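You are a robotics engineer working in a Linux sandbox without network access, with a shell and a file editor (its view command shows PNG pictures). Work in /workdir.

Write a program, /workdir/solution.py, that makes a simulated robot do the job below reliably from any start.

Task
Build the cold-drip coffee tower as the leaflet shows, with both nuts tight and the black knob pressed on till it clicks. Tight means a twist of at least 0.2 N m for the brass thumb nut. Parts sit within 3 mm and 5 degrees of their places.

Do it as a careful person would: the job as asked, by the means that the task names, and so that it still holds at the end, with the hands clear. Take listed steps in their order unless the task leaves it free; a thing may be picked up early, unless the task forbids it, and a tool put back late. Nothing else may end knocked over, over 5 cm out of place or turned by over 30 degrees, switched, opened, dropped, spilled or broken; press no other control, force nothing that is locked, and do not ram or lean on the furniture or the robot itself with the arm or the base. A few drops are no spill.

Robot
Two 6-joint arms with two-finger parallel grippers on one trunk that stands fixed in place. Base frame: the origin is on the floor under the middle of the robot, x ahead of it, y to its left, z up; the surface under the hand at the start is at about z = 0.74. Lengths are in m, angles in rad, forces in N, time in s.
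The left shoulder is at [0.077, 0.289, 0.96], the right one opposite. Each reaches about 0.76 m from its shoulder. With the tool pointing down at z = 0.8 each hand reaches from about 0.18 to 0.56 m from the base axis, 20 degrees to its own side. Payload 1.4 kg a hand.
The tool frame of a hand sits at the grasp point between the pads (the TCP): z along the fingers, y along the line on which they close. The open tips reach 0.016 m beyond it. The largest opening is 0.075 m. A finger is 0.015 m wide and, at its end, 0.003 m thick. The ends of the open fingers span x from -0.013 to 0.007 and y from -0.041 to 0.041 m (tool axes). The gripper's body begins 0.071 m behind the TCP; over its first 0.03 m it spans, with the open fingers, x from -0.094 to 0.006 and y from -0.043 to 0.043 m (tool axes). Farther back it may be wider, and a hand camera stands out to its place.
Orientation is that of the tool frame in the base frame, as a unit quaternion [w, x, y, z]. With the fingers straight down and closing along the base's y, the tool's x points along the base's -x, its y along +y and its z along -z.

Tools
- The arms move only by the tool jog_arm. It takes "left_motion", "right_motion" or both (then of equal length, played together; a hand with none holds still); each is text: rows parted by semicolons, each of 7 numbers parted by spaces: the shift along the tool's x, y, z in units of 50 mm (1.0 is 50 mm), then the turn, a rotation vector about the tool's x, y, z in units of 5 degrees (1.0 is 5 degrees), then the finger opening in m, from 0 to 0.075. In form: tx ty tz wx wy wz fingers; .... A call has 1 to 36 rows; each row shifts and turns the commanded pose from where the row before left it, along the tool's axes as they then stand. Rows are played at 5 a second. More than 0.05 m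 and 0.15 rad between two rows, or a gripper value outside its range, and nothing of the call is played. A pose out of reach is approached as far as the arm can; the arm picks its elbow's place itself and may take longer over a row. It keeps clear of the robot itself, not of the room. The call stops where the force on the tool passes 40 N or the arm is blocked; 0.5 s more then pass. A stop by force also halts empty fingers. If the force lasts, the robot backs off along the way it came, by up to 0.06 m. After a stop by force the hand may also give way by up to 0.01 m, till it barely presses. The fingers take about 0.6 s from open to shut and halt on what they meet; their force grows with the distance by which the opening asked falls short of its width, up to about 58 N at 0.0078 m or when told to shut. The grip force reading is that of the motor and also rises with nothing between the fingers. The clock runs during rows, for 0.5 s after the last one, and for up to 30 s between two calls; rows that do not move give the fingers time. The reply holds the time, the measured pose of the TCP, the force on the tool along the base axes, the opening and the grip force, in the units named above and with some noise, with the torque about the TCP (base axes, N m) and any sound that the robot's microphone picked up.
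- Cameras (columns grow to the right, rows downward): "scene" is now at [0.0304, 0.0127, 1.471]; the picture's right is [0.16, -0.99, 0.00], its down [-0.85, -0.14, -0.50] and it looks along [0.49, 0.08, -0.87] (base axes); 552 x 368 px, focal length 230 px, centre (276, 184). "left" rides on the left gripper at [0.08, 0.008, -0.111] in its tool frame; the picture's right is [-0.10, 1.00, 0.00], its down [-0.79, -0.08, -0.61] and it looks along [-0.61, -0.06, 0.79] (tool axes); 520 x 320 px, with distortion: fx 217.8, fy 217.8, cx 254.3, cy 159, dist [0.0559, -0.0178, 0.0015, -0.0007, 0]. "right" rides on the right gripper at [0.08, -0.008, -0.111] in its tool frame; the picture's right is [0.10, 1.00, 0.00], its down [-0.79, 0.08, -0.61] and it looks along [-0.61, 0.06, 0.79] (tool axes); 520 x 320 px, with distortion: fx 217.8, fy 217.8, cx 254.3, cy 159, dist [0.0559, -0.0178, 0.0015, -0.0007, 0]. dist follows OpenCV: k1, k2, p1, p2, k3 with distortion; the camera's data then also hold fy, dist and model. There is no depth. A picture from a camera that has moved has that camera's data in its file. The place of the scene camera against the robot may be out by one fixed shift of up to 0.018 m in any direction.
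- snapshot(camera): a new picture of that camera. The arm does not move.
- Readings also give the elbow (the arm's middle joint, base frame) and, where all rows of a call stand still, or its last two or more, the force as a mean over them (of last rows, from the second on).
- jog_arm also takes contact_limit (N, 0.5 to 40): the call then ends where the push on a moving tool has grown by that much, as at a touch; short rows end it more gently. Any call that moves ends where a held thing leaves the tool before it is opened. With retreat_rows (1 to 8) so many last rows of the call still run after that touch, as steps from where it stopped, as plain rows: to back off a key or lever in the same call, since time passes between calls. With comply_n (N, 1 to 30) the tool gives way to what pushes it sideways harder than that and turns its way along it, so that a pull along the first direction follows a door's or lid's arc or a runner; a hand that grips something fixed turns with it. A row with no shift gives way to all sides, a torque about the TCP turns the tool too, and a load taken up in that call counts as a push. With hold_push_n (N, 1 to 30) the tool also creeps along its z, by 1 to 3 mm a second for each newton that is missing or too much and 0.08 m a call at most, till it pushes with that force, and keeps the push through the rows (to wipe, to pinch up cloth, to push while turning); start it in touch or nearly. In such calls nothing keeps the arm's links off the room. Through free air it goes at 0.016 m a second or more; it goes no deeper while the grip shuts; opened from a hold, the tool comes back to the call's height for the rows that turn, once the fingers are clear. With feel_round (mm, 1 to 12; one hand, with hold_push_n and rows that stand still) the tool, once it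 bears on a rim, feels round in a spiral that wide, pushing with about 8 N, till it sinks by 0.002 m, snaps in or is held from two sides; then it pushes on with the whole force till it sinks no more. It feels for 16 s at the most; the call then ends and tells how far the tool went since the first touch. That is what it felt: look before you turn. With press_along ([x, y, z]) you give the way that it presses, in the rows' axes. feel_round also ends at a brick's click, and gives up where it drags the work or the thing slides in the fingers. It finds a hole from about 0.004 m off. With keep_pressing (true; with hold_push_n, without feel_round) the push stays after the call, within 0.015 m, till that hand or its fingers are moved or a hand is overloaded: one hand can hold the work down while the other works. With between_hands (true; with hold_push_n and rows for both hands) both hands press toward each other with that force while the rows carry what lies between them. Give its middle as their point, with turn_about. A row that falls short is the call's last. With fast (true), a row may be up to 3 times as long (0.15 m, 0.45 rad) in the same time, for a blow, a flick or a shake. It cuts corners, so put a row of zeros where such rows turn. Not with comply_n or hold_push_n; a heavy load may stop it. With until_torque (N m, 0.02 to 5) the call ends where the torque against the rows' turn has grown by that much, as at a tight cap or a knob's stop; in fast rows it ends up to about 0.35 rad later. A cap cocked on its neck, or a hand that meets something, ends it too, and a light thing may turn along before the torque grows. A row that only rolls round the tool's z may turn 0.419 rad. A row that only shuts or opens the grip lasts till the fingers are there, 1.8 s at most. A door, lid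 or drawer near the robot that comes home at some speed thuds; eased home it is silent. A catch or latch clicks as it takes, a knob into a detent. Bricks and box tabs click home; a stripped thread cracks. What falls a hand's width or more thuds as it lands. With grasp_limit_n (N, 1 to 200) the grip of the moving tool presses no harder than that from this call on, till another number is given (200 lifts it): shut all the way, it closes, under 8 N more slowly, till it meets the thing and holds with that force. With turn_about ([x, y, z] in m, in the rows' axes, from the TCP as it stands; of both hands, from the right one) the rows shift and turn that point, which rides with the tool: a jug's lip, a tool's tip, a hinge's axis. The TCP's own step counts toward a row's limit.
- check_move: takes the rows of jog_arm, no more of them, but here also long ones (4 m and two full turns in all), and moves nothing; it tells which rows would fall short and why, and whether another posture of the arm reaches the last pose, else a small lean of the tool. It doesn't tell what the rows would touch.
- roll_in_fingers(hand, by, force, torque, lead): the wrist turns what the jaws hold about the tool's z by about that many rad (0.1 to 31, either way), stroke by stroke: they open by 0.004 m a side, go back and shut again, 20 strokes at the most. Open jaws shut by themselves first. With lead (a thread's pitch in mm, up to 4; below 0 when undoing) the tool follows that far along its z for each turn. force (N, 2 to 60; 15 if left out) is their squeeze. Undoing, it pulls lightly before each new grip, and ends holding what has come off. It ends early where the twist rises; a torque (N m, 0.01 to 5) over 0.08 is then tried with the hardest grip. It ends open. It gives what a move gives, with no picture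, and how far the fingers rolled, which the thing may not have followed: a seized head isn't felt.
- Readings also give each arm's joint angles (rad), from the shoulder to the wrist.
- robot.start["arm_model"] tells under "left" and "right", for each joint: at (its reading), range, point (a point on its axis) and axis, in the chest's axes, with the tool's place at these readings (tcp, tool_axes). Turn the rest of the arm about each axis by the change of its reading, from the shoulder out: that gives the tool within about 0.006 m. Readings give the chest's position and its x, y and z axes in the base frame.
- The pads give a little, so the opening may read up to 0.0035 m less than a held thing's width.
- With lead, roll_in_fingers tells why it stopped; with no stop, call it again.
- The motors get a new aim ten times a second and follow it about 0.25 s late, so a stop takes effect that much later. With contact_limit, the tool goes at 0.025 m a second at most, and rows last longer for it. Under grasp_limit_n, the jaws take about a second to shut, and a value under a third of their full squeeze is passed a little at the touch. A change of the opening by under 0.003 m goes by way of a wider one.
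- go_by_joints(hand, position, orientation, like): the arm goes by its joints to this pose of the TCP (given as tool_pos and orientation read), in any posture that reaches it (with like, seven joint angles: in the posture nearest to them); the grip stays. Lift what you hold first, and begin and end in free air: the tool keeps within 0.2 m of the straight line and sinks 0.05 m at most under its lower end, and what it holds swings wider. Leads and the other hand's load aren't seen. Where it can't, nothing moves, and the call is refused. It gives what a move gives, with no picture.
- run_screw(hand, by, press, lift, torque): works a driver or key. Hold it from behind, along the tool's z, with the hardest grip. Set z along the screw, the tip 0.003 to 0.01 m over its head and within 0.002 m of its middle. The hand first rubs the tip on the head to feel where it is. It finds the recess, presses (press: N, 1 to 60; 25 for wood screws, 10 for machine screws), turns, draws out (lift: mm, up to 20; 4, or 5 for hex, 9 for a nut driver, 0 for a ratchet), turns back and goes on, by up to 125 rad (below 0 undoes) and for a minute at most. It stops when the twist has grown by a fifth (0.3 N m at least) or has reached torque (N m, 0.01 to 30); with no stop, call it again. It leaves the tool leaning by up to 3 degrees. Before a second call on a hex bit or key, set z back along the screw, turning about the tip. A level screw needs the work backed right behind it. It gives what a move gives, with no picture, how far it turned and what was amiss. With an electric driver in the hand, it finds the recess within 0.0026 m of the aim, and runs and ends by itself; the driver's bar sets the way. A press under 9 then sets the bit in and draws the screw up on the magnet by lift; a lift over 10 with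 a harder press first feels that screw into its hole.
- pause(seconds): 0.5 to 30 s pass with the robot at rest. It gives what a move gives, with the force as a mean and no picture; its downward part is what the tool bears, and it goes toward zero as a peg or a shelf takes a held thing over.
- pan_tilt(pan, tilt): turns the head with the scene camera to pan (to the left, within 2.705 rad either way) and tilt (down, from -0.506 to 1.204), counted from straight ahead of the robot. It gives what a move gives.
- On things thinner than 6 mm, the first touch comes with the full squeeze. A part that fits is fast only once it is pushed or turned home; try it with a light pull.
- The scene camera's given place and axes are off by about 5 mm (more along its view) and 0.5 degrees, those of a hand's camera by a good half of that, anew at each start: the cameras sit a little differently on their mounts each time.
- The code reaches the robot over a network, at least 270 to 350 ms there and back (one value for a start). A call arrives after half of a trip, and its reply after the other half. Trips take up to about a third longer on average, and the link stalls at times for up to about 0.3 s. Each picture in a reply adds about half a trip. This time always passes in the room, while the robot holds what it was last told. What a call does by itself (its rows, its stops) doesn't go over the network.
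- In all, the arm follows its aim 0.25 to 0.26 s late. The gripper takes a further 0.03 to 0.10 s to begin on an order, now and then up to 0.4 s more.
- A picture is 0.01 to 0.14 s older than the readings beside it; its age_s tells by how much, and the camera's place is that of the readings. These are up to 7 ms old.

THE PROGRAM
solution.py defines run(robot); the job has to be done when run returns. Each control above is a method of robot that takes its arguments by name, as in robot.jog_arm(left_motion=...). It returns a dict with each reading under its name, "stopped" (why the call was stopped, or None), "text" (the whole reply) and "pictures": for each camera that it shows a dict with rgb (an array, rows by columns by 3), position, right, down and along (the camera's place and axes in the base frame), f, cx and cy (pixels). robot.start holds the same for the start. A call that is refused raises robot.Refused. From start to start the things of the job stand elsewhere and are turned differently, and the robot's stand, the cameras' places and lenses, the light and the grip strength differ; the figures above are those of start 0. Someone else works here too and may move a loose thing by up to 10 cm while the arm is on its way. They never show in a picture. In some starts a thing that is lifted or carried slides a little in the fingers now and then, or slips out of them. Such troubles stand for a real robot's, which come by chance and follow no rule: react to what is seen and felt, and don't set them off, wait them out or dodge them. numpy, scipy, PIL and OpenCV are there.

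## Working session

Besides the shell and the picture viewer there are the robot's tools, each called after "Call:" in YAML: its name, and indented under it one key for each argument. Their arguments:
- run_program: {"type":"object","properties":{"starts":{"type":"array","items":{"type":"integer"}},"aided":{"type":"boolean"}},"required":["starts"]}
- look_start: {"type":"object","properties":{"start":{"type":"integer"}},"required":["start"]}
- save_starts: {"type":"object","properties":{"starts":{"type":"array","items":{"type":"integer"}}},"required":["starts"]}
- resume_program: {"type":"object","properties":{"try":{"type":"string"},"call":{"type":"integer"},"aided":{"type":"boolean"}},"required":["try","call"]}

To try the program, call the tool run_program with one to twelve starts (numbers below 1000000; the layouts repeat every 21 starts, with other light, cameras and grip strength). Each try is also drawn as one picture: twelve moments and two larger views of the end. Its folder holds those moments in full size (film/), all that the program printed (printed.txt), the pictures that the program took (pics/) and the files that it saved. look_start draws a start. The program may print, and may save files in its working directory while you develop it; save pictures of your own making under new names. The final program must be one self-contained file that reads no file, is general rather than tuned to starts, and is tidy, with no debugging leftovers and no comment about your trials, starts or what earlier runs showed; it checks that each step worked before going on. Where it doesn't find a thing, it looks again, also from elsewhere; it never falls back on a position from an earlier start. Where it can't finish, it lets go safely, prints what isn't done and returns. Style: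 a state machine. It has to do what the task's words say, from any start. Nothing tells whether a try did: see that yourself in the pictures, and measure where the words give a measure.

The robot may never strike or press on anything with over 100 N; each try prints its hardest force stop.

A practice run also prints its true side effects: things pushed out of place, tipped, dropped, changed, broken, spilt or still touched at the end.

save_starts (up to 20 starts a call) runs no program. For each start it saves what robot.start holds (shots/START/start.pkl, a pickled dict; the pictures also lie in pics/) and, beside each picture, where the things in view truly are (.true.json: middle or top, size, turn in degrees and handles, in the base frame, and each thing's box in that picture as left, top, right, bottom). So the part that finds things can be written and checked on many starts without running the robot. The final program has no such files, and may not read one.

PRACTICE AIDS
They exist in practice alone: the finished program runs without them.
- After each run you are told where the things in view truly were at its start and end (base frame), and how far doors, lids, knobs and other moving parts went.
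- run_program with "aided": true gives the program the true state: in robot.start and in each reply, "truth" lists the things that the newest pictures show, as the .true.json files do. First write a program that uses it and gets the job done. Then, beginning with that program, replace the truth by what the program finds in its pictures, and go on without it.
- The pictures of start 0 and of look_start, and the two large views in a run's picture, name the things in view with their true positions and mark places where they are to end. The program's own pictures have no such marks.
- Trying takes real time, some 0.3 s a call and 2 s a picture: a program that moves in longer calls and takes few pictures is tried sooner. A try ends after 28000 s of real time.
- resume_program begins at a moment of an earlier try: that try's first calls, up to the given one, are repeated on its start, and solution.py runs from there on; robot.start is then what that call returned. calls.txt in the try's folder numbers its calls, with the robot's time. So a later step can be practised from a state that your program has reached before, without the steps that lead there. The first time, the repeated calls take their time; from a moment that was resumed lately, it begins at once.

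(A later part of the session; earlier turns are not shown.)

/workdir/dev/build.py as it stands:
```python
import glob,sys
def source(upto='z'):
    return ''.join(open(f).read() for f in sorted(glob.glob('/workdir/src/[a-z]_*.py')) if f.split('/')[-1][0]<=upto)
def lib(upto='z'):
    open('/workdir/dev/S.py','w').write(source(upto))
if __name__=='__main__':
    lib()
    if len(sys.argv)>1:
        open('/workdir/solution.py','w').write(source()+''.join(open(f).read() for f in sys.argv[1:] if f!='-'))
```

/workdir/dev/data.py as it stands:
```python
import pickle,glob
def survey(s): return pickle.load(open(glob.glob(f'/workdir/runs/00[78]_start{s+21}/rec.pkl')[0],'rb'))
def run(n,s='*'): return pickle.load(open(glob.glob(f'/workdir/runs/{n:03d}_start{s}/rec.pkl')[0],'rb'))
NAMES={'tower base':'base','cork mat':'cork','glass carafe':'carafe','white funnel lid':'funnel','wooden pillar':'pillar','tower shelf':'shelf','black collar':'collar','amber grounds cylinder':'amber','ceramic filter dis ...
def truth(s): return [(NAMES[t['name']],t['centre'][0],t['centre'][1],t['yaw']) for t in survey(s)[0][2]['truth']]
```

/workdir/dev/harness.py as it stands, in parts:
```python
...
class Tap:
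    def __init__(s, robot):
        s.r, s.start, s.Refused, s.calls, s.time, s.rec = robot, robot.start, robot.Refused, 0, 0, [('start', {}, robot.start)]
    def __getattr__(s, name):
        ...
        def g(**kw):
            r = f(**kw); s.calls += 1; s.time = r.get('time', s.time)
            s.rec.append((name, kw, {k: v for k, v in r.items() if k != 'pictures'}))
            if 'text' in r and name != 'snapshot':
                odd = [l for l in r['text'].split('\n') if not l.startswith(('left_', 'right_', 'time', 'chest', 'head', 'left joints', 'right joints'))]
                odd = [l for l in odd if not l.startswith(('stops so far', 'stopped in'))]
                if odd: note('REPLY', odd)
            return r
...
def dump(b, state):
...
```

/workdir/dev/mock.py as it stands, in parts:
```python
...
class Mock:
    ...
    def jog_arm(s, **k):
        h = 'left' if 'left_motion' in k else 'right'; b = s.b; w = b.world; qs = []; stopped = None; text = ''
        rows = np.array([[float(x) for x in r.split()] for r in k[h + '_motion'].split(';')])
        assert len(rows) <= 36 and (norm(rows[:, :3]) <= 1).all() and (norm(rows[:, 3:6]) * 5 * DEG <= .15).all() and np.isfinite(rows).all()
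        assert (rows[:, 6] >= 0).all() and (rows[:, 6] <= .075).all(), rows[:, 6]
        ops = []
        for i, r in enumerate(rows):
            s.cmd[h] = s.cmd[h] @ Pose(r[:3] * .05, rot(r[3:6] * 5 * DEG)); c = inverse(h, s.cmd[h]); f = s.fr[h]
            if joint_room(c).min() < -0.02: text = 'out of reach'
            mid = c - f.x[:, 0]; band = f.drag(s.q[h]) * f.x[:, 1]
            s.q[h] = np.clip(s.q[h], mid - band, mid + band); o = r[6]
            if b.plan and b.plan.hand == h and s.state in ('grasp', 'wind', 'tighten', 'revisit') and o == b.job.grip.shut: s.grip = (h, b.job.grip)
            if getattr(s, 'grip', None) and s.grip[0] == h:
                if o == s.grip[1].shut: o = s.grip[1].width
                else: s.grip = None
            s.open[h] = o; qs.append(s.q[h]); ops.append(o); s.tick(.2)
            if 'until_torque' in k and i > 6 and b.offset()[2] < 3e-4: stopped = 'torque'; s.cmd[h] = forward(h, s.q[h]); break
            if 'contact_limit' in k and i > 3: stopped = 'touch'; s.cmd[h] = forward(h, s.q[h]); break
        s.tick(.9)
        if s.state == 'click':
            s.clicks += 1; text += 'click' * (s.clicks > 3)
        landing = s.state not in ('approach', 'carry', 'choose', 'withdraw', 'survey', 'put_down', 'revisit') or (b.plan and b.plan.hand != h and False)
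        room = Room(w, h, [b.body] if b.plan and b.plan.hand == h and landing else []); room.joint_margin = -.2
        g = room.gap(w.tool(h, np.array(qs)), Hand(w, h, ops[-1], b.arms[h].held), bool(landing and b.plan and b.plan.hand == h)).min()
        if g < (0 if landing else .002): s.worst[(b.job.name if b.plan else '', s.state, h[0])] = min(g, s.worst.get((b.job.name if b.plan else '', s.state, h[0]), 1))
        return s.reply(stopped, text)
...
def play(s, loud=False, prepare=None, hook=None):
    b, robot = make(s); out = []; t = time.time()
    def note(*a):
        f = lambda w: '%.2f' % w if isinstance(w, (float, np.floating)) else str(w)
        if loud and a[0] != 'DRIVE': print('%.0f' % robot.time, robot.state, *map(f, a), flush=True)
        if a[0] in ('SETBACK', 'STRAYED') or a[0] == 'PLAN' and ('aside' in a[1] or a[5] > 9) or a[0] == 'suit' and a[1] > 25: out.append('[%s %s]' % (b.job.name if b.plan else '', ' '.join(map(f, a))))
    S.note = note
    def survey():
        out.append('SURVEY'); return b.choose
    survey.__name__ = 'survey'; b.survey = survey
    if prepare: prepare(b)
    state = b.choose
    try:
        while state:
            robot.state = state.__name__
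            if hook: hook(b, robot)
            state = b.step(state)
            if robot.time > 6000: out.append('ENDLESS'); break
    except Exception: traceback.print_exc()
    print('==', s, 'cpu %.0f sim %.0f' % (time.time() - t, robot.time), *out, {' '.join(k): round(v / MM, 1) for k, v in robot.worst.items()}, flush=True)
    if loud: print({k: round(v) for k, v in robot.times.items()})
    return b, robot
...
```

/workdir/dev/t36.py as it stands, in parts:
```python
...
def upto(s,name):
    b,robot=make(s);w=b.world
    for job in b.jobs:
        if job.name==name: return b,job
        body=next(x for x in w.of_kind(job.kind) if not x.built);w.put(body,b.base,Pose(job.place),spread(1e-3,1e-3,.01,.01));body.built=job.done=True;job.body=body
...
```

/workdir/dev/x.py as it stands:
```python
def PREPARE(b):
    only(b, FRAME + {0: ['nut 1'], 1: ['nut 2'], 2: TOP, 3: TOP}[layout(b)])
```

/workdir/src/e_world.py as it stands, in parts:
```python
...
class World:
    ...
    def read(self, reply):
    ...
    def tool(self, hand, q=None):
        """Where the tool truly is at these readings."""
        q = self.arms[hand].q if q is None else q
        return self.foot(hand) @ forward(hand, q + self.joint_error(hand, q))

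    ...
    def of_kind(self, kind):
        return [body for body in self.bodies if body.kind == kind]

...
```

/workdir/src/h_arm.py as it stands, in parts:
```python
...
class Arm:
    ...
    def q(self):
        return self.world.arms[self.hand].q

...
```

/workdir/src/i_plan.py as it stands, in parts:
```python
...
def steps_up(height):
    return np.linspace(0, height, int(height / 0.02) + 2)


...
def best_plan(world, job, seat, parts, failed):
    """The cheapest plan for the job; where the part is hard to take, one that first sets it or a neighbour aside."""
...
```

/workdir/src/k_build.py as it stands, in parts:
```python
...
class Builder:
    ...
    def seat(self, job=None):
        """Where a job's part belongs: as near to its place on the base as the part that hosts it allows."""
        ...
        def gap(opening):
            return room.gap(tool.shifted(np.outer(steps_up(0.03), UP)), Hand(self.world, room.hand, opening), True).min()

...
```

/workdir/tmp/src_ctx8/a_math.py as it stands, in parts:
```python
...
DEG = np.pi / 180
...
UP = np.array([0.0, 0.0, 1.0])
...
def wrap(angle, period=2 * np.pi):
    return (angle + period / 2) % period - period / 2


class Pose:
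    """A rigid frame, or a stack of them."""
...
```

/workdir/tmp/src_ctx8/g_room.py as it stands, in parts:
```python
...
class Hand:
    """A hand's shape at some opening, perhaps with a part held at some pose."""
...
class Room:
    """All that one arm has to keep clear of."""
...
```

```bash
cd /workdir/dev; export OMP_NUM_THREADS=1 OPENBLAS_NUM_THREADS=1; python3 - <<'EOF'
s=open('mock.py').read()
s=s.replace("text += 'click' * (s.clicks > 3)","text += 'heard: snap' * (s.clicks > 2)")
s=s.replace("s.q[h] = np.clip(s.q[h], mid - band, mid + band); o = r[6]","s.q[h] = s.q[h] + (np.clip(s.q[h], mid - band, mid + band) - s.q[h]) * (0.6 if s.state == 'tighten' and getattr(s, 'grip', None) else 1); o = r[6]")
s=s.replace("if g < (0 if landing else .002):","if s.state != 'wind' and g < (-.001 if landing else 0):")
open('mock.py','w').write(s)
s=open('harness.py').read()
s=s.replace("            r = f(**kw); s.calls += 1;","            if s.time > 3900 or time.time() - s.t0 > 4800: raise SystemExit('dev guard')\n            r = f(**kw); s.calls += 1;")
s=s.replace("        s.r, s.start,","        s.t0 = time.time()\n        s.r, s.start,")
s=s.replace("    except Exception:\n        dump(b, 'failed')","    except (Exception, SystemExit):\n        dump(b, 'failed')")
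open('harness.py','w').write(s)
EOF
echo > x.py; python3 build.py harness.py x.py; (timeout 400 python3 mock.py 5 > ../tmp/o2.txt 2>&1 &) ; timeout 400 python3 mock.py 18 v > ../tmp/o1.txt 2>&1; grep  "TW\|twist\|knob\|Setback\|==\|PLAN cork\|PLAN nut" ../tmp/o1.txt | cut -c1-250; sleep 5; tail -4 ../tmp/o2.txt | cut -c1-400
```

```text
0 choose PLAN cork mat left -20 0.42 1.41 -96 90 0
822 choose PLAN nut 1 left 30 0.12 3.36 -42 -30 66
1054 tighten TW 0.10 27.43 [0. 0. 0.] [0. 0. 0.] [ -1.2  -1.6   2.4  -3.3  -5.  -10.2] [ -2.7  -3.6   5.5  -7.7 -11.6 -23.8] 26.00
1055 tighten TW 0.20 25.95 [0. 0. 0.] [0. 0. 0.] [ -1.2  -1.5   2.2  -3.2  -5.1 -10.2] [ -2.8  -3.5   5.4  -7.6 -12.2 -24.5] 26.00
1056 tighten TW 0.30 24.51 [0. 0. 0.] [0. 0. 0.] [ -1.2  -1.4   2.1  -3.   -5.1 -10.2] [ -3.   -3.4   5.3  -7.4 -12.8 -25.3] 26.00
1058 tighten TW 0.39 23.03 [0. 0. 0.] [0. 0. 0.] [ -1.2  -1.3   2.   -2.8  -5.2 -10.1] [ -3.2  -3.3   5.1  -7.2 -13.4 -26.1] 26.00
1059 tighten TW 0.49 21.49 [0. 0. 0.] [0. 0. 0.] [ -1.2  -1.3   1.9  -2.6  -5.3 -10.1] [ -3.3  -3.2   4.9  -7.  -14.1 -27. ] 26.00
1060 tighten TW 0.59 19.90 [0. 0. 0.] [0. 0. 0.] [ -1.3  -1.2   1.7  -2.4  -5.3 -10. ] [ -3.5  -3.1   4.7  -6.7 -14.7 -27.8] 26.00
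nut 1: the twist grew from 0.30 to 0.65 N m; the wrist reads 0.00 N m
1069 choose PLAN nut 2 left 45 0.14 4.18 -42 -18 54
1323 tighten TW 0.10 28.23 [0. 0. 0.] [0. 0. 0.] [ -1.7  -3.6   6.3  -7.2  -7.2 -10.2] [ -1.7  -3.5   6.3  -7.3  -7.2 -10.3] 26.00
1324 tighten TW 0.23 27.59 [0. 0. 0.] [0. 0. 0.] [ -1.7  -3.6   6.2  -7.1  -7.2 -10.1] [ -1.7  -3.4   6.2  -7.2  -7.3 -10.2] 26.00
1326 tighten TW 0.36 26.95 [0. 0. 0.] [0. 0. 0.] [ -1.7  -3.5   6.   -6.9  -7.3 -10.1] [ -1.7  -3.3   6.1  -7.   -7.3 -10.2] 26.00
1327 tighten TW 0.48 26.33 [0. 0. 0.] [0. 0. 0.] [ -1.7  -3.4   5.9  -6.8  -7.3 -10. ] [ -1.7  -3.3   5.9  -6.8  -7.4 -10.1] 26.00
1328 tighten TW 0.60 25.76 [0. 0. 0.] [0. 0. 0.] [ -1.7  -3.3   5.8  -6.6  -7.4 -10. ] [ -1.7  -3.2   5.8  -6.7  -7.4 -10. ] 26.00
nut 2: the twist grew from 0.36 to 0.65 N m; the wrist reads 0.00 N m
1582 choose PLAN knob left 40 0.11 0.88 -48 -24 0
knob: clicked
1648 check CHECK knob 0.80 [ 0.3  1.1 -0. ] 0.08 0.80
knob: seated at 1646 s, 1.2 mm and 0.1 degrees from its place
1661 report FINAL ('carafe', array([-0.3, -0.1])) ('funnel lid', array([-0.1, -0.2])) ('amber cylinder', array([0.1, 0. ])) ('filter disc', array([0.1, 0.1])) ('drip dish', array([-0. ,  0.1])) ('water flask', array([0.1, 0.4])) ('needle', array([0.2
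The tower is built, both nuts are tight and the knob is pressed home.
== 18 cpu 89 sim 1661 {}
```

```bash
cd /workdir/dev; export OMP_NUM_THREADS=1 OPENBLAS_NUM_THREADS=1; tail -2 ../tmp/o2.txt | cut -c1-500; cat > t37.py <<'EOF'
from t36 import *
for s in map(int,sys.argv[1:]):
  out=[]
  for name in ('cork mat','funnel lid'):
    b,job=upto(s,name);w=b.world;seat=b.seat(job);p=best_plan(w,job,seat,w.of_kind(job.kind),[])
    tools=p.tool(Pose(seat.p+steps_up(.04)[:,None]*UP),p.leave_yaw);g=Room(w,p.hand,[p.body],alone=True).gap(tools,Hand(w,p.hand,job.grip.release),True)
    out.append((p.job.name,p.hand,round(p.pitch/DEG),round(wrap(p.leave_yaw-seat.yaw)/DEG),round(p.cost,1),(g*1e3).round(1)))
  print(s,round(seat.yaw/DEG),out)
EOF
python3 t37.py 18 0 3 > ../tmp/o3.txt & python3 t37.py 5 6 7; wait; cat ../tmp/o3.txt
```

```text
5 91 [('cork mat', 'left', 10, -90, np.float64(3.8), array([0., 0., 0., 0.])), ('funnel lid', 'left', 30, -90, np.float64(2.3), array([1., 1., 1., 1.]))]
6 88 [('cork mat', 'left', 15, -90, np.float64(2.9), array([0.5, 0.5, 0.5, 0.5])), ('funnel lid', 'left', 15, -90, np.float64(1.7), array([1.5, 1.5, 1.5, 1.5]))]
7 89 [('cork mat', 'left', 20, -90, np.float64(2.8), array([0.5, 0.5, 0.5, 0.5])), ('funnel lid', 'left', 15, -90, np.float64(1.8), array([1.5, 1.5, 1.5, 1.5]))]
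18 0 [('cork mat', 'left', -20, 90, np.float64(1.4), array([11.9, 11.9, 12. , 12. ])), ('funnel lid', 'left', 15, -90, np.float64(2.2), array([1.5, 1.5, 1.5, 1.5]))]
0 96 [('cork mat', 'left', 15, -90, np.float64(2.8), array([0.5, 0.5, 0.5, 0.5])), ('funnel lid', 'left', 15, -90, np.float64(1.8), array([1.5, 1.5, 1.5, 1.5]))]
3 91 [('cork mat', 'left', 15, -90, np.float64(2.8), array([0.5, 0.5, 0.5, 0.5])), ('funnel lid', 'left', 15, -90, np.float64(1.7), array([1.5, 1.5, 1.5, 1.5]))]
```

```bash
cd /workdir/dev; python3 -c "
import data
print([(s,[t[3] for t in data.truth(s) if t[0]=='base'][0]) for s in range(20)])"; tail -2 ../tmp/o2.txt | cut -c1-500; ps aux | grep -c "mock.py"; grep -c "dev guard" ../solution.py
```

```text
[(0, -84.0), (1, -101.0), (2, -95.0), (3, -88.0), (4, -86.0), (5, -90.0), (6, -92.0), (7, -93.0), (8, -82.0), (9, -89.0), (10, 85.0), (11, -83.0), (12, -91.0), (13, -90.0), (14, -91.0), (15, -91.0), (16, -85.0), (17, -94.0), (18, 180.0), (19, -90.0)]
The tower is built, both nuts are tight and the knob is pressed home.
== 5 cpu 126 sim 1717 [upper pillar 2 SETBACK approach no clear route for the left arm ] [flask aside PLAN flask aside left 15 0.11 0.17 0 -72 0] {'cork mat carry l': np.float64(-1.0), 'upper pillar 2 enter r': np.float64(-2.3), 'upper pillar 2 lower r': np.float64(-2.3)}
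1
1
```

```bash
cd /workdir/dev; export OMP_NUM_THREADS=1 OPENBLAS_NUM_THREADS=1; mkdir -p /tmp/mk/dev; cp S.py mock.py data.py /tmp/mk/dev/; ln -sfn /workdir/tmp /tmp/mk/tmp; cd /tmp/mk/dev; (nohup nice -n 19 python3 mock.py 0 1 2 3 4 6 7 8 9 10 11 12 13 14 15 16 17 19 > /workdir/tmp/m1.txt 2>&1 &)
```

```text
(no output)
```

Call:
run_program:
  starts: [46,47,60,63]

```text
start 46: the program ran to its end; ended at 1646 s after 647 calls; force stops 0; side effects: none; picture: runs/031_start46/film.png
truly, at the start (base frame, m): tower base middle [0.446, 0.099, 0.857], turned -86.0 degrees; cork mat middle [0.293, 0.05, 0.745], turned -128.0 degrees; glass carafe middle [0.386, -0.054, 0.769], turned 7.0 degrees; white funnel lid middle [0.287, -0.05, 0.747], turned -92.0 degrees; wooden pillar middle [0.527, -0.093, 0.793], turned -90.0 degrees; wooden pillar middle [0.527, -0.141, 0.793], turned -90.0 degrees; wooden pillar middle [0.575, -0.093, 0.793], turned -90.0 degrees; wooden pillar middle [0.575, -0.141, 0.793], turned -90.0 degrees; tower shelf middle [0.552, 0.034, 0.745], turned -92.0 degrees; black collar middle [0.3, 0.161, 0.748], turned -44.0 degrees; tower shelf middle [0.576, 0.209, 0.745], turned -83.0 degrees; black collar middle [0.282, 0.359, 0.748], turned 138.0 degrees; amber grounds cylinder middle [0.414, 0.354, 0.773], turned -14.0 degrees; ceramic filter disc middle [0.453, 0.244, 0.761], turned 2.0 degrees; steel drip dish middle [0.539, 0.345, 0.747], turned 56.0 degrees; blue water flask middle [0.348, 0.261, 0.779], turned -108.0 degrees
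truly, at the end (base frame, m): tower base middle [0.42, 0.089, 0.857], turned -94.0 degrees; cork mat middle [0.484, -0.102, 0.75], turned -126.0 degrees; glass carafe middle [0.419, 0.089, 0.787], turned 52.0 degrees; white funnel lid middle [0.419, 0.089, 0.816], turned -30.0 degrees; wooden pillar middle [0.416, 0.029, 0.803], turned -54.0 degrees; wooden pillar middle [0.425, 0.149, 0.803], turned -71.0 degrees; wooden pillar middle [0.416, 0.029, 0.903], turned -96.0 degrees; wooden pillar middle [0.425, 0.149, 0.903], turned -69.0 degrees; tower shelf middle [0.421, 0.089, 0.953], turned -95.0 degrees; black collar middle [0.42, 0.089, 0.858], turned 16.0 degrees; tower shelf middle [0.42, 0.089, 0.853], turned -94.0 degrees; black collar middle [0.282, 0.359, 0.748], turned 138.0 degrees; amber grounds cylinder middle [0.421, 0.088, 0.883], turned -102.0 degrees; ceramic filter disc middle [0.421, 0.088, 0.891], turned 5.0 degrees; steel drip dish middle [0.42, 0.088, 0.917], turned -19.0 degrees; blue water flask middle [0.348, 0.261, 0.779], turned -108.0 degrees
cork mat: seated at 97 s, 0.6 mm and 0.7 degrees from its place
carafe: seated at 176 s, 9.8 mm and 0.6 degrees from its place
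funnel lid: seated at 255 s, 10.4 mm and 1.0 degrees from its place
lower pillar 1: seated at 344 s, 0.9 mm and 0.3 degrees from its place
lower pillar 2: seated at 421 s, 1.2 mm and 0.2 degrees from its place
lower shelf: seated at 496 s, 0.2 mm and 1.1 degrees from its place
lower collar: seated at 563 s, 1.7 mm and 0.6 degrees from its place
amber cylinder: seated at 631 s, 1.1 mm and 0.7 degrees from its place
filter disc: seated at 710 s, 1.3 mm and 1.3 degrees from its place
drip dish: seated at 773 s, 1.2 mm and 0.4 degrees from its place
upper pillar 1: seated at 847 s, 0.7 mm and 0.3 degrees from its place
Setback in state approach: no clear route for the left arm
upper pillar 2: seated at 939 s, 0.7 mm and 0.4 degrees from its place
Setback in state approach: no clear route for the left arm
upper shelf: seated at 1024 s, 0.4 mm and 0.6 degrees from its place
Setback in state wind: the left hand has lost its hold
Setback in state wind: the left hand has lost its hold
Setback in state wind: the left hand has lost its hold
Setback in state wind: the left hand has lost its hold
Setback in state wind: the left hand has lost its hold
Setback in state wind: the left hand has lost its hold
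Setback in state wind: the left hand has lost its hold
Setback in state wind: the left hand has lost its hold
Not done: funnel lid, nut 1, nut 2, upper collar, water flask, needle, wooden lid, knob

start 47: the program ran to its end; ended at 2924 s after 1215 calls; force stops 0; side effects: none; picture: runs/031_start47/film.png
truly, at the start (base frame, m): tower base middle [0.433, 0.097, 0.857], turned -90.0 degrees; cork mat middle [0.308, 0.09, 0.745], turned 145.0 degrees; glass carafe middle [0.326, -0.039, 0.769], turned -124.0 degrees; white funnel lid middle [0.455, -0.087, 0.747], turned 171.0 degrees; wooden pillar middle [0.523, -0.08, 0.793], turned -84.0 degrees; wooden pillar middle [0.528, -0.128, 0.793], turned -84.0 degrees; wooden pillar middle [0.571, -0.075, 0.793], turned -84.0 degrees; wooden pillar middle [0.576, -0.123, 0.793], turned -84.0 degrees; tower shelf middle [0.55, 0.042, 0.745], turned -83.0 degrees; black collar middle [0.284, 0.285, 0.748], turned -177.0 degrees; tower shelf middle [0.554, 0.289, 0.745], turned 95.0 degrees; black collar middle [0.405, 0.397, 0.748], turned 98.0 degrees; amber grounds cylinder middle [0.386, 0.238, 0.773], turned -9.0 degrees; ceramic filter disc middle [0.473, 0.246, 0.761], turned -97.0 degrees; steel drip dish middle [0.273, 0.369, 0.747], turned -157.0 degrees; blue water flask middle [0.398, 0.314, 0.779], turned -86.0 degrees
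truly, at the end (base frame, m): tower base middle [0.425, 0.089, 0.857], turned -90.0 degrees; cork mat middle [0.425, 0.089, 0.763], turned 101.0 degrees; glass carafe middle [0.425, 0.09, 0.797], turned -79.0 degrees; white funnel lid middle [0.425, 0.089, 0.826], turned -177.0 degrees; wooden pillar middle [0.424, 0.029, 0.803], turned -85.0 degrees; wooden pillar middle [0.425, 0.149, 0.803], turned -68.0 degrees; wooden pillar middle [0.425, 0.029, 0.903], turned -92.0 degrees; wooden pillar middle [0.425, 0.15, 0.903], turned -57.0 degrees; tower shelf middle [0.425, 0.09, 0.953], turned -90.0 degrees; black collar middle [0.425, 0.089, 0.858], turned -124.0 degrees; tower shelf middle [0.425, 0.089, 0.853], turned 90.0 degrees; black collar middle [0.425, 0.09, 0.958], turned 13.0 degrees; amber grounds cylinder middle [0.425, 0.09, 0.883], turned -28.0 degrees; ceramic filter disc middle [0.424, 0.089, 0.891], turned -92.0 degrees; steel drip dish middle [0.425, 0.09, 0.917], turned 131.0 degrees; blue water flask middle [0.424, 0.09, 0.989], turned -93.0 degrees
release: the right arm is held back
Setback in state revisit: the right arm is held back
Setback in state revisit: the right arm is held back
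Setback in state revisit: the right arm is held back
Setback in state revisit: the right arm is held back
Setback in state revisit: the right arm is held back
Setback in state revisit: the right arm is held back
cork mat: seated at 156 s, 2.5 mm and 2.2 degrees from its place
Setback in state peck: the carafe does not go in
carafe: seated at 423 s, 1.4 mm and 0.3 degrees from its place
funnel lid: seated at 509 s, 1.1 mm and 0.8 degrees from its place
lower pillar 1: seated at 584 s, 1.0 mm and 1.5 degrees from its place
carafe: seated at 640 s, 1.1 mm and 0.3 degrees from its place
lower pillar 2: seated at 716 s, 1.2 mm and 2.4 degrees from its place
lower shelf: seated at 793 s, 0.9 mm and 0.3 degrees from its place
lower collar: seated at 868 s, 1.1 mm and 1.1 degrees from its place
amber cylinder: seated at 942 s, 1.7 mm and 0.7 degrees from its place
amber cylinder: seated at 974 s, 1.6 mm and 0.6 degrees from its place
filter disc: seated at 1041 s, 1.0 mm and 0.6 degrees from its place
drip dish: seated at 1118 s, 1.3 mm and 0.6 degrees from its place
upper pillar 1: seated at 1242 s, 1.0 mm and 0.5 degrees from its place
upper pillar 2: seated at 1341 s, 0.3 mm and 0.3 degrees from its place
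upper shelf: seated at 1413 s, 1.3 mm and 1.0 degrees from its place
Setback in state wind: the right hand has lost its hold
Setback in state wind: the right hand has lost its hold
Setback in state wind: the right hand has lost its hold
Setback in state wind: the right hand has lost its hold
nut 1: the twist grew from 0.00 to 0.51 N m; the wrist reads 0.51 N m
nut 1: seated at 1993 s, 0.8 mm and 0.5 degrees from its place
nut 2: the twist grew from 0.03 to 0.39 N m; the wrist reads 0.36 N m
nut 2: seated at 2360 s, 0.5 mm and 0.1 degrees from its place
upper collar: seated at 2492 s, 0.6 mm and 0.8 degrees from its place
water flask: seated at 2562 s, 0.2 mm and 0.1 degrees from its place
Setback in state check: the needle does not sit right
Setback in state check: the needle does not sit right
Setback in state check: the needle does not sit right
needle: seated at 2760 s, 2.1 mm and 1.3 degrees from its place
wooden lid: seated at 2842 s, 1.4 mm and 0.4 degrees from its place
knob: clicked
knob: seated at 2912 s, 1.2 mm and 0.4 degrees from its place
The tower is built, both nuts are tight and the knob is pressed home.

start 60: the program ran to its end; ended at 2775 s after 1148 calls; force stops 0; side effects: none; picture: runs/031_start60/film.png
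truly, at the start (base frame, m): tower base middle [0.475, 0.111, 0.857], turned 180.0 degrees; cork mat middle [0.337, 0.125, 0.745], turned -84.0 degrees; glass carafe middle [0.507, -0.086, 0.769], turned -10.0 degrees; white funnel lid middle [0.472, 0.007, 0.747], turned 0.0 degrees; wooden pillar middle [0.596, -0.013, 0.793], turned -99.0 degrees; wooden pillar middle [0.588, -0.06, 0.793], turned -99.0 degrees; wooden pillar middle [0.643, -0.021, 0.793], turned -99.0 degrees; wooden pillar middle [0.635, -0.068, 0.793], turned -99.0 degrees; tower shelf middle [0.627, 0.107, 0.745], turned -85.0 degrees; black collar middle [0.313, 0.309, 0.748], turned 134.0 degrees; tower shelf middle [0.621, 0.289, 0.745], turned -91.0 degrees; black collar middle [0.509, 0.303, 0.748], turned 91.0 degrees; amber grounds cylinder middle [0.377, 0.213, 0.773], turned 70.0 degrees; ceramic filter disc middle [0.49, 0.229, 0.761], turned -83.0 degrees; steel drip dish middle [0.405, 0.319, 0.747], turned -12.0 degrees; blue water flask middle [0.52, 0.383, 0.779], turned -78.0 degrees
truly, at the end (base frame, m): tower base middle [0.476, 0.112, 0.857], turned -179.0 degrees; cork mat middle [0.477, 0.112, 0.763], turned -32.0 degrees; glass carafe middle [0.477, 0.112, 0.797], turned 57.0 degrees; white funnel lid middle [0.477, 0.112, 0.826], turned 42.0 degrees; wooden pillar middle [0.417, 0.111, 0.803], turned -5.0 degrees; wooden pillar middle [0.536, 0.112, 0.803], turned -63.0 degrees; wooden pillar middle [0.417, 0.111, 0.903], turned -8.0 degrees; wooden pillar middle [0.536, 0.112, 0.903], turned -51.0 degrees; tower shelf middle [0.477, 0.111, 0.953], turned 1.0 degrees; black collar middle [0.476, 0.111, 0.858], turned 80.0 degrees; tower shelf middle [0.476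, 0.112, 0.853], turned -179.0 degrees; black collar middle [0.476, 0.111, 0.958], turned 24.0 degrees; amber grounds cylinder middle [0.477, 0.111, 0.883], turned 58.0 degrees; steel drip dish middle [0.478, 0.11, 0.917], turned -30.0 degrees; blue water flask middle [0.476, 0.112, 0.989], turned -114.0 degrees; wooden flask lid middle [0.476, 0.112, 1.029], turned 141.0 degrees
Setback in state peck: the cork mat does not go in
Setback in state peck: the cork mat does not go in
cork mat: seated at 512 s, 0.2 mm and 0.8 degrees from its place
Setback in state check: the carafe does not sit right
carafe: seated at 630 s, 2.1 mm and 0.3 degrees from its place
Setback in state revisit: the right arm is held back
carafe: seated at 683 s, 0.8 mm and 0.4 degrees from its place
funnel lid: seated at 767 s, 0.5 mm and 0.5 degrees from its place
lower pillar 1: seated at 846 s, 2.2 mm and 1.6 degrees from its place
lower pillar 2: seated at 916 s, 0.4 mm and 1.9 degrees from its place
lower shelf: seated at 993 s, 0.8 mm and 0.2 degrees from its place
lower collar: seated at 1083 s, 1.0 mm and 1.4 degrees from its place
amber cylinder: seated at 1148 s, 0.7 mm and 0.2 degrees from its place
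filter disc: seated at 1216 s, 1.4 mm and 0.7 degrees from its place
drip dish: seated at 1288 s, 1.5 mm and 0.4 degrees from its place
upper pillar 1: seated at 1358 s, 0.5 mm and 0.3 degrees from its place
upper pillar 2: seated at 1438 s, 1.3 mm and 0.4 degrees from its place
upper shelf: seated at 1535 s, 0.4 mm and 0.0 degrees from its place
nut 1: the twist grew from 0.00 to 0.49 N m; the wrist reads 0.34 N m
nut 1: seated at 1909 s, 1.3 mm and 0.2 degrees from its place
nut 2: the twist grew from 0.00 to 0.40 N m; the wrist reads 0.50 N m
nut 2: seated at 2386 s, 1.5 mm and 0.6 degrees from its place
upper collar: seated at 2454 s, 1.0 mm and 0.7 degrees from its place
water flask: seated at 2524 s, 0.7 mm and 0.5 degrees from its place
needle: seated at 2604 s, 1.5 mm and 0.5 degrees from its place
wooden lid: seated at 2687 s, 2.1 mm and 0.4 degrees from its place
knob: clicked
knob: seated at 2762 s, 1.3 mm and 0.9 degrees from its place
The tower is built, both nuts are tight and the knob is pressed home.

start 63: the program ran to its end; ended at 2370 s after 907 calls; force stops 0; side effects: none; picture: runs/031_start63/film.png
truly, at the start (base frame, m): tower base middle [0.447, 0.053, 0.857], turned -84.0 degrees; cork mat middle [0.326, 0.053, 0.745], turned 98.0 degrees; glass carafe middle [0.385, -0.086, 0.769], turned 160.0 degrees; white funnel lid middle [0.274, -0.028, 0.747], turned -94.0 degrees; wooden pillar middle [0.533, -0.079, 0.793], turned -89.0 degrees; wooden pillar middle [0.534, -0.127, 0.793], turned -89.0 degrees; wooden pillar middle [0.581, -0.078, 0.793], turned -89.0 degrees; wooden pillar middle [0.582, -0.126, 0.793], turned -89.0 degrees; tower shelf middle [0.558, 0.059, 0.745], turned -94.0 degrees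; black collar middle [0.259, 0.155, 0.748], turned -44.0 degrees; tower shelf middle [0.553, 0.251, 0.745], turned -89.0 degrees; black collar middle [0.276, 0.255, 0.748], turned -110.0 degrees; amber grounds cylinder middle [0.366, 0.228, 0.773], turned 26.0 degrees; ceramic filter disc middle [0.292, 0.341, 0.761], turned 8.0 degrees; steel drip dish middle [0.458, 0.315, 0.747], turned 67.0 degrees; blue water flask middle [0.553, 0.391, 0.779], turned 3.0 degrees
truly, at the end (base frame, m): tower base middle [0.448, 0.053, 0.857], turned -84.0 degrees; cork mat middle [0.449, 0.054, 0.763], turned 152.0 degrees; glass carafe middle [0.449, 0.053, 0.797], turned -141.0 degrees; white funnel lid middle [0.449, 0.054, 0.826], turned -23.0 degrees; wooden pillar middle [0.454, -0.007, 0.803], turned -81.0 degrees; wooden pillar middle [0.443, 0.113, 0.803], turned -55.0 degrees; wooden pillar middle [0.454, -0.006, 0.903], turned -83.0 degrees; wooden pillar middle [0.443, 0.113, 0.903], turned -58.0 degrees; tower shelf middle [0.449, 0.053, 0.953], turned -85.0 degrees; black collar middle [0.449, 0.054, 0.958], turned -70.0 degrees; tower shelf middle [0.449, 0.053, 0.853], turned -84.0 degrees; black collar middle [0.45, 0.053, 0.858], turned -177.0 degrees; amber grounds cylinder middle [0.45, 0.053, 0.883], turned -34.0 degrees; steel drip dish middle [0.451, 0.054, 0.917], turned 6.0 degrees; blue water flask middle [0.449, 0.053, 0.989], turned -92.0 degrees; wooden flask lid middle [0.45, 0.053, 1.029], turned 134.0 degrees
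cork mat: seated at 98 s, 0.4 mm and 0.6 degrees from its place
carafe: seated at 182 s, 0.6 mm and 0.1 degrees from its place
funnel lid: seated at 255 s, 0.9 mm and 3.3 degrees from its place
lower pillar 1: seated at 403 s, 0.6 mm and 0.8 degrees from its place
lower pillar 2: seated at 485 s, 0.7 mm and 1.3 degrees from its place
lower shelf: seated at 572 s, 0.9 mm and 0.5 degrees from its place
lower collar: seated at 664 s, 0.7 mm and 0.6 degrees from its place
amber cylinder: seated at 744 s, 1.7 mm and 0.5 degrees from its place
amber cylinder: seated at 758 s, 0.9 mm and 0.5 degrees from its place
filter disc: seated at 842 s, 1.0 mm and 1.2 degrees from its place
drip dish: seated at 906 s, 1.3 mm and 0.5 degrees from its place
upper pillar 1: seated at 979 s, 1.8 mm and 0.7 degrees from its place
upper pillar 2: seated at 1048 s, 2.4 mm and 0.9 degrees from its place
upper shelf: seated at 1124 s, 0.9 mm and 0.2 degrees from its place
Setback in state wind: the right hand has lost its hold
nut 1: the twist grew from 0.00 to 0.53 N m; the wrist reads 0.62 N m
nut 1: seated at 1600 s, 0.6 mm and 0.3 degrees from its place
nut 2: the twist grew from 0.11 to 0.57 N m; the wrist reads 0.36 N m
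nut 2: seated at 1999 s, 1.3 mm and 0.3 degrees from its place
upper collar: seated at 2058 s, 1.0 mm and 1.8 degrees from its place
water flask: seated at 2150 s, 0.7 mm and 0.1 degrees from its place
needle: seated at 2222 s, 1.3 mm and 0.1 degrees from its place
wooden lid: seated at 2282 s, 1.5 mm and 0.7 degrees from its place
knob: clicked
knob: seated at 2357 s, 1.7 mm and 0.5 degrees from its place
The tower is built, both nuts are tight and the knob is pressed home.
```

```bash
cd /workdir; ls; wc -l src/*; cat tmp/m1.txt | tail -60
```

```text
dev
pics
runs
shots
solution.py
src
start0
tmp
   209 src/a_math.py
   198 src/b_shapes.py
   100 src/c_parts.py
   118 src/d_view.py
   370 src/e_world.py
   254 src/f_find.py
   212 src/g_room.py
   210 src/h_arm.py
   355 src/i_plan.py
    93 src/j_eyes.py
   661 src/k_build.py
  2780 total
nut 2: the twist grew from 0.32 to 0.65 N m; the wrist reads 0.00 N m
nut 2: seated at 1278 s, 0.6 mm and 0.0 degrees from its place
upper collar: seated at 1337 s, 0.1 mm and 0.1 degrees from its place
water flask: seated at 1402 s, 0.1 mm and 0.1 degrees from its place
needle: seated at 1467 s, 0.4 mm and 0.1 degrees from its place
wooden lid: seated at 1531 s, 0.6 mm and 0.1 degrees from its place
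knob: clicked
knob: seated at 1597 s, 0.7 mm and 0.1 degrees from its place
The tower is built, both nuts are tight and the knob is pressed home.
== 16 cpu 92 sim 1612 {'funnel lid carry l': np.float64(-1.0)}
cork mat: seated at 57 s, 0.4 mm and 0.0 degrees from its place
carafe: seated at 121 s, 0.2 mm and 0.0 degrees from its place
funnel lid: seated at 186 s, 0.1 mm and 0.0 degrees from its place
lower pillar 1: seated at 255 s, 0.3 mm and 0.0 degrees from its place
lower pillar 2: seated at 323 s, 0.1 mm and 0.0 degrees from its place
lower shelf: seated at 388 s, 0.2 mm and 0.0 degrees from its place
lower collar: seated at 448 s, 0.4 mm and 0.0 degrees from its place
amber cylinder: seated at 512 s, 0.0 mm and 0.0 degrees from its place
filter disc: seated at 575 s, 0.4 mm and 0.0 degrees from its place
drip dish: seated at 634 s, 0.0 mm and 0.0 degrees from its place
upper pillar 1: seated at 700 s, 0.1 mm and 0.0 degrees from its place
upper pillar 2: seated at 765 s, 0.2 mm and 0.0 degrees from its place
upper shelf: seated at 829 s, 0.2 mm and 0.0 degrees from its place
nut 1: the twist grew from 0.29 to 0.65 N m; the wrist reads 0.00 N m
nut 1: seated at 1077 s, 0.3 mm and 0.0 degrees from its place
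nut 2: the twist grew from 0.30 to 0.65 N m; the wrist reads 0.00 N m
nut 2: seated at 1345 s, 0.2 mm and 0.0 degrees from its place
upper collar: seated at 1401 s, 0.1 mm and 0.0 degrees from its place
water flask: seated at 1464 s, 0.4 mm and 0.0 degrees from its place
needle: seated at 1530 s, 0.4 mm and 0.0 degrees from its place
wooden lid: seated at 1593 s, 0.5 mm and 0.0 degrees from its place
knob: clicked
knob: seated at 1661 s, 0.5 mm and 0.0 degrees from its place
The tower is built, both nuts are tight and the knob is pressed home.
== 17 cpu 94 sim 1676 {}
cork mat: seated at 57 s, 0.3 mm and 0.1 degrees from its place
carafe: seated at 122 s, 0.3 mm and 0.1 degrees from its place
funnel lid: seated at 186 s, 0.2 mm and 0.1 degrees from its place
lower pillar 1: seated at 253 s, 0.5 mm and 0.1 degrees from its place
lower pillar 2: seated at 321 s, 0.8 mm and 0.1 degrees from its place
lower shelf: seated at 389 s, 0.1 mm and 0.1 degrees from its place
lower collar: seated at 448 s, 0.2 mm and 0.1 degrees from its place
amber cylinder: seated at 515 s, 0.1 mm and 0.1 degrees from its place
filter disc: seated at 579 s, 0.4 mm and 0.1 degrees from its place
drip dish: seated at 639 s, 0.1 mm and 0.1 degrees from its place
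upper pillar 1: seated at 703 s, 0.1 mm and 0.1 degrees from its place
upper pillar 2: seated at 769 s, 0.1 mm and 0.1 degrees from its place
upper shelf: seated at 834 s, 0.2 mm and 0.1 degrees from its place
nut 1: the twist grew from 0.29 to 0.65 N m; the wrist reads 0.00 N m
nut 1: seated at 1127 s, 0.1 mm and 0.0 degrees from its place
nut 2: the twist grew from 0.30 to 0.65 N m; the wrist reads 0.00 N m
nut 2: seated at 1384 s, 0.7 mm and 0.0 degrees from its place
upper collar: seated at 1440 s, 0.2 mm and 0.1 degrees from its place
water flask: seated at 1503 s, 0.1 mm and 0.1 degrees from its place
needle: seated at 1569 s, 0.1 mm and 0.1 degrees from its place
wooden lid: seated at 1632 s, 0.3 mm and 0.1 degrees from its place
knob: clicked
knob: seated at 1696 s, 0.8 mm and 0.1 degrees from its place
The tower is built, both nuts are tight and the knob is pressed home.
== 19 cpu 95 sim 1711 {'cork mat enter l': np.float64(-1.5), 'cork mat release l': np.float64(-1.5)}
```

```bash
cd /workdir; ls runs/031_start46; cat runs/031_start46/printed.txt | head -100; wc runs/031_start46/log.txt
```

```text
calls.txt
drive.txt
film
film.png
log.txt
pics
printed.txt
rec.pkl
see
solution.py
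state
cork mat: seated at 97 s, 0.6 mm and 0.7 degrees from its place
carafe: seated at 176 s, 9.8 mm and 0.6 degrees from its place
funnel lid: seated at 255 s, 10.4 mm and 1.0 degrees from its place
lower pillar 1: seated at 344 s, 0.9 mm and 0.3 degrees from its place
lower pillar 2: seated at 421 s, 1.2 mm and 0.2 degrees from its place
lower shelf: seated at 496 s, 0.2 mm and 1.1 degrees from its place
lower collar: seated at 563 s, 1.7 mm and 0.6 degrees from its place
amber cylinder: seated at 631 s, 1.1 mm and 0.7 degrees from its place
filter disc: seated at 710 s, 1.3 mm and 1.3 degrees from its place
drip dish: seated at 773 s, 1.2 mm and 0.4 degrees from its place
upper pillar 1: seated at 847 s, 0.7 mm and 0.3 degrees from its place
Setback in state approach: no clear route for the left arm
upper pillar 2: seated at 939 s, 0.7 mm and 0.4 degrees from its place
Setback in state approach: no clear route for the left arm
upper shelf: seated at 1024 s, 0.4 mm and 0.6 degrees from its place
Setback in state wind: the left hand has lost its hold
Setback in state wind: the left hand has lost its hold
Setback in state wind: the left hand has lost its hold
Setback in state wind: the left hand has lost its hold
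Setback in state wind: the left hand has lost its hold
Setback in state wind: the left hand has lost its hold
Setback in state wind: the left hand has lost its hold
Setback in state wind: the left hand has lost its hold
Not done: funnel lid, nut 1, nut 2, upper collar, water flask, needle, wooden lid, knob
  361  3935 18802 runs/031_start46/log.txt
```

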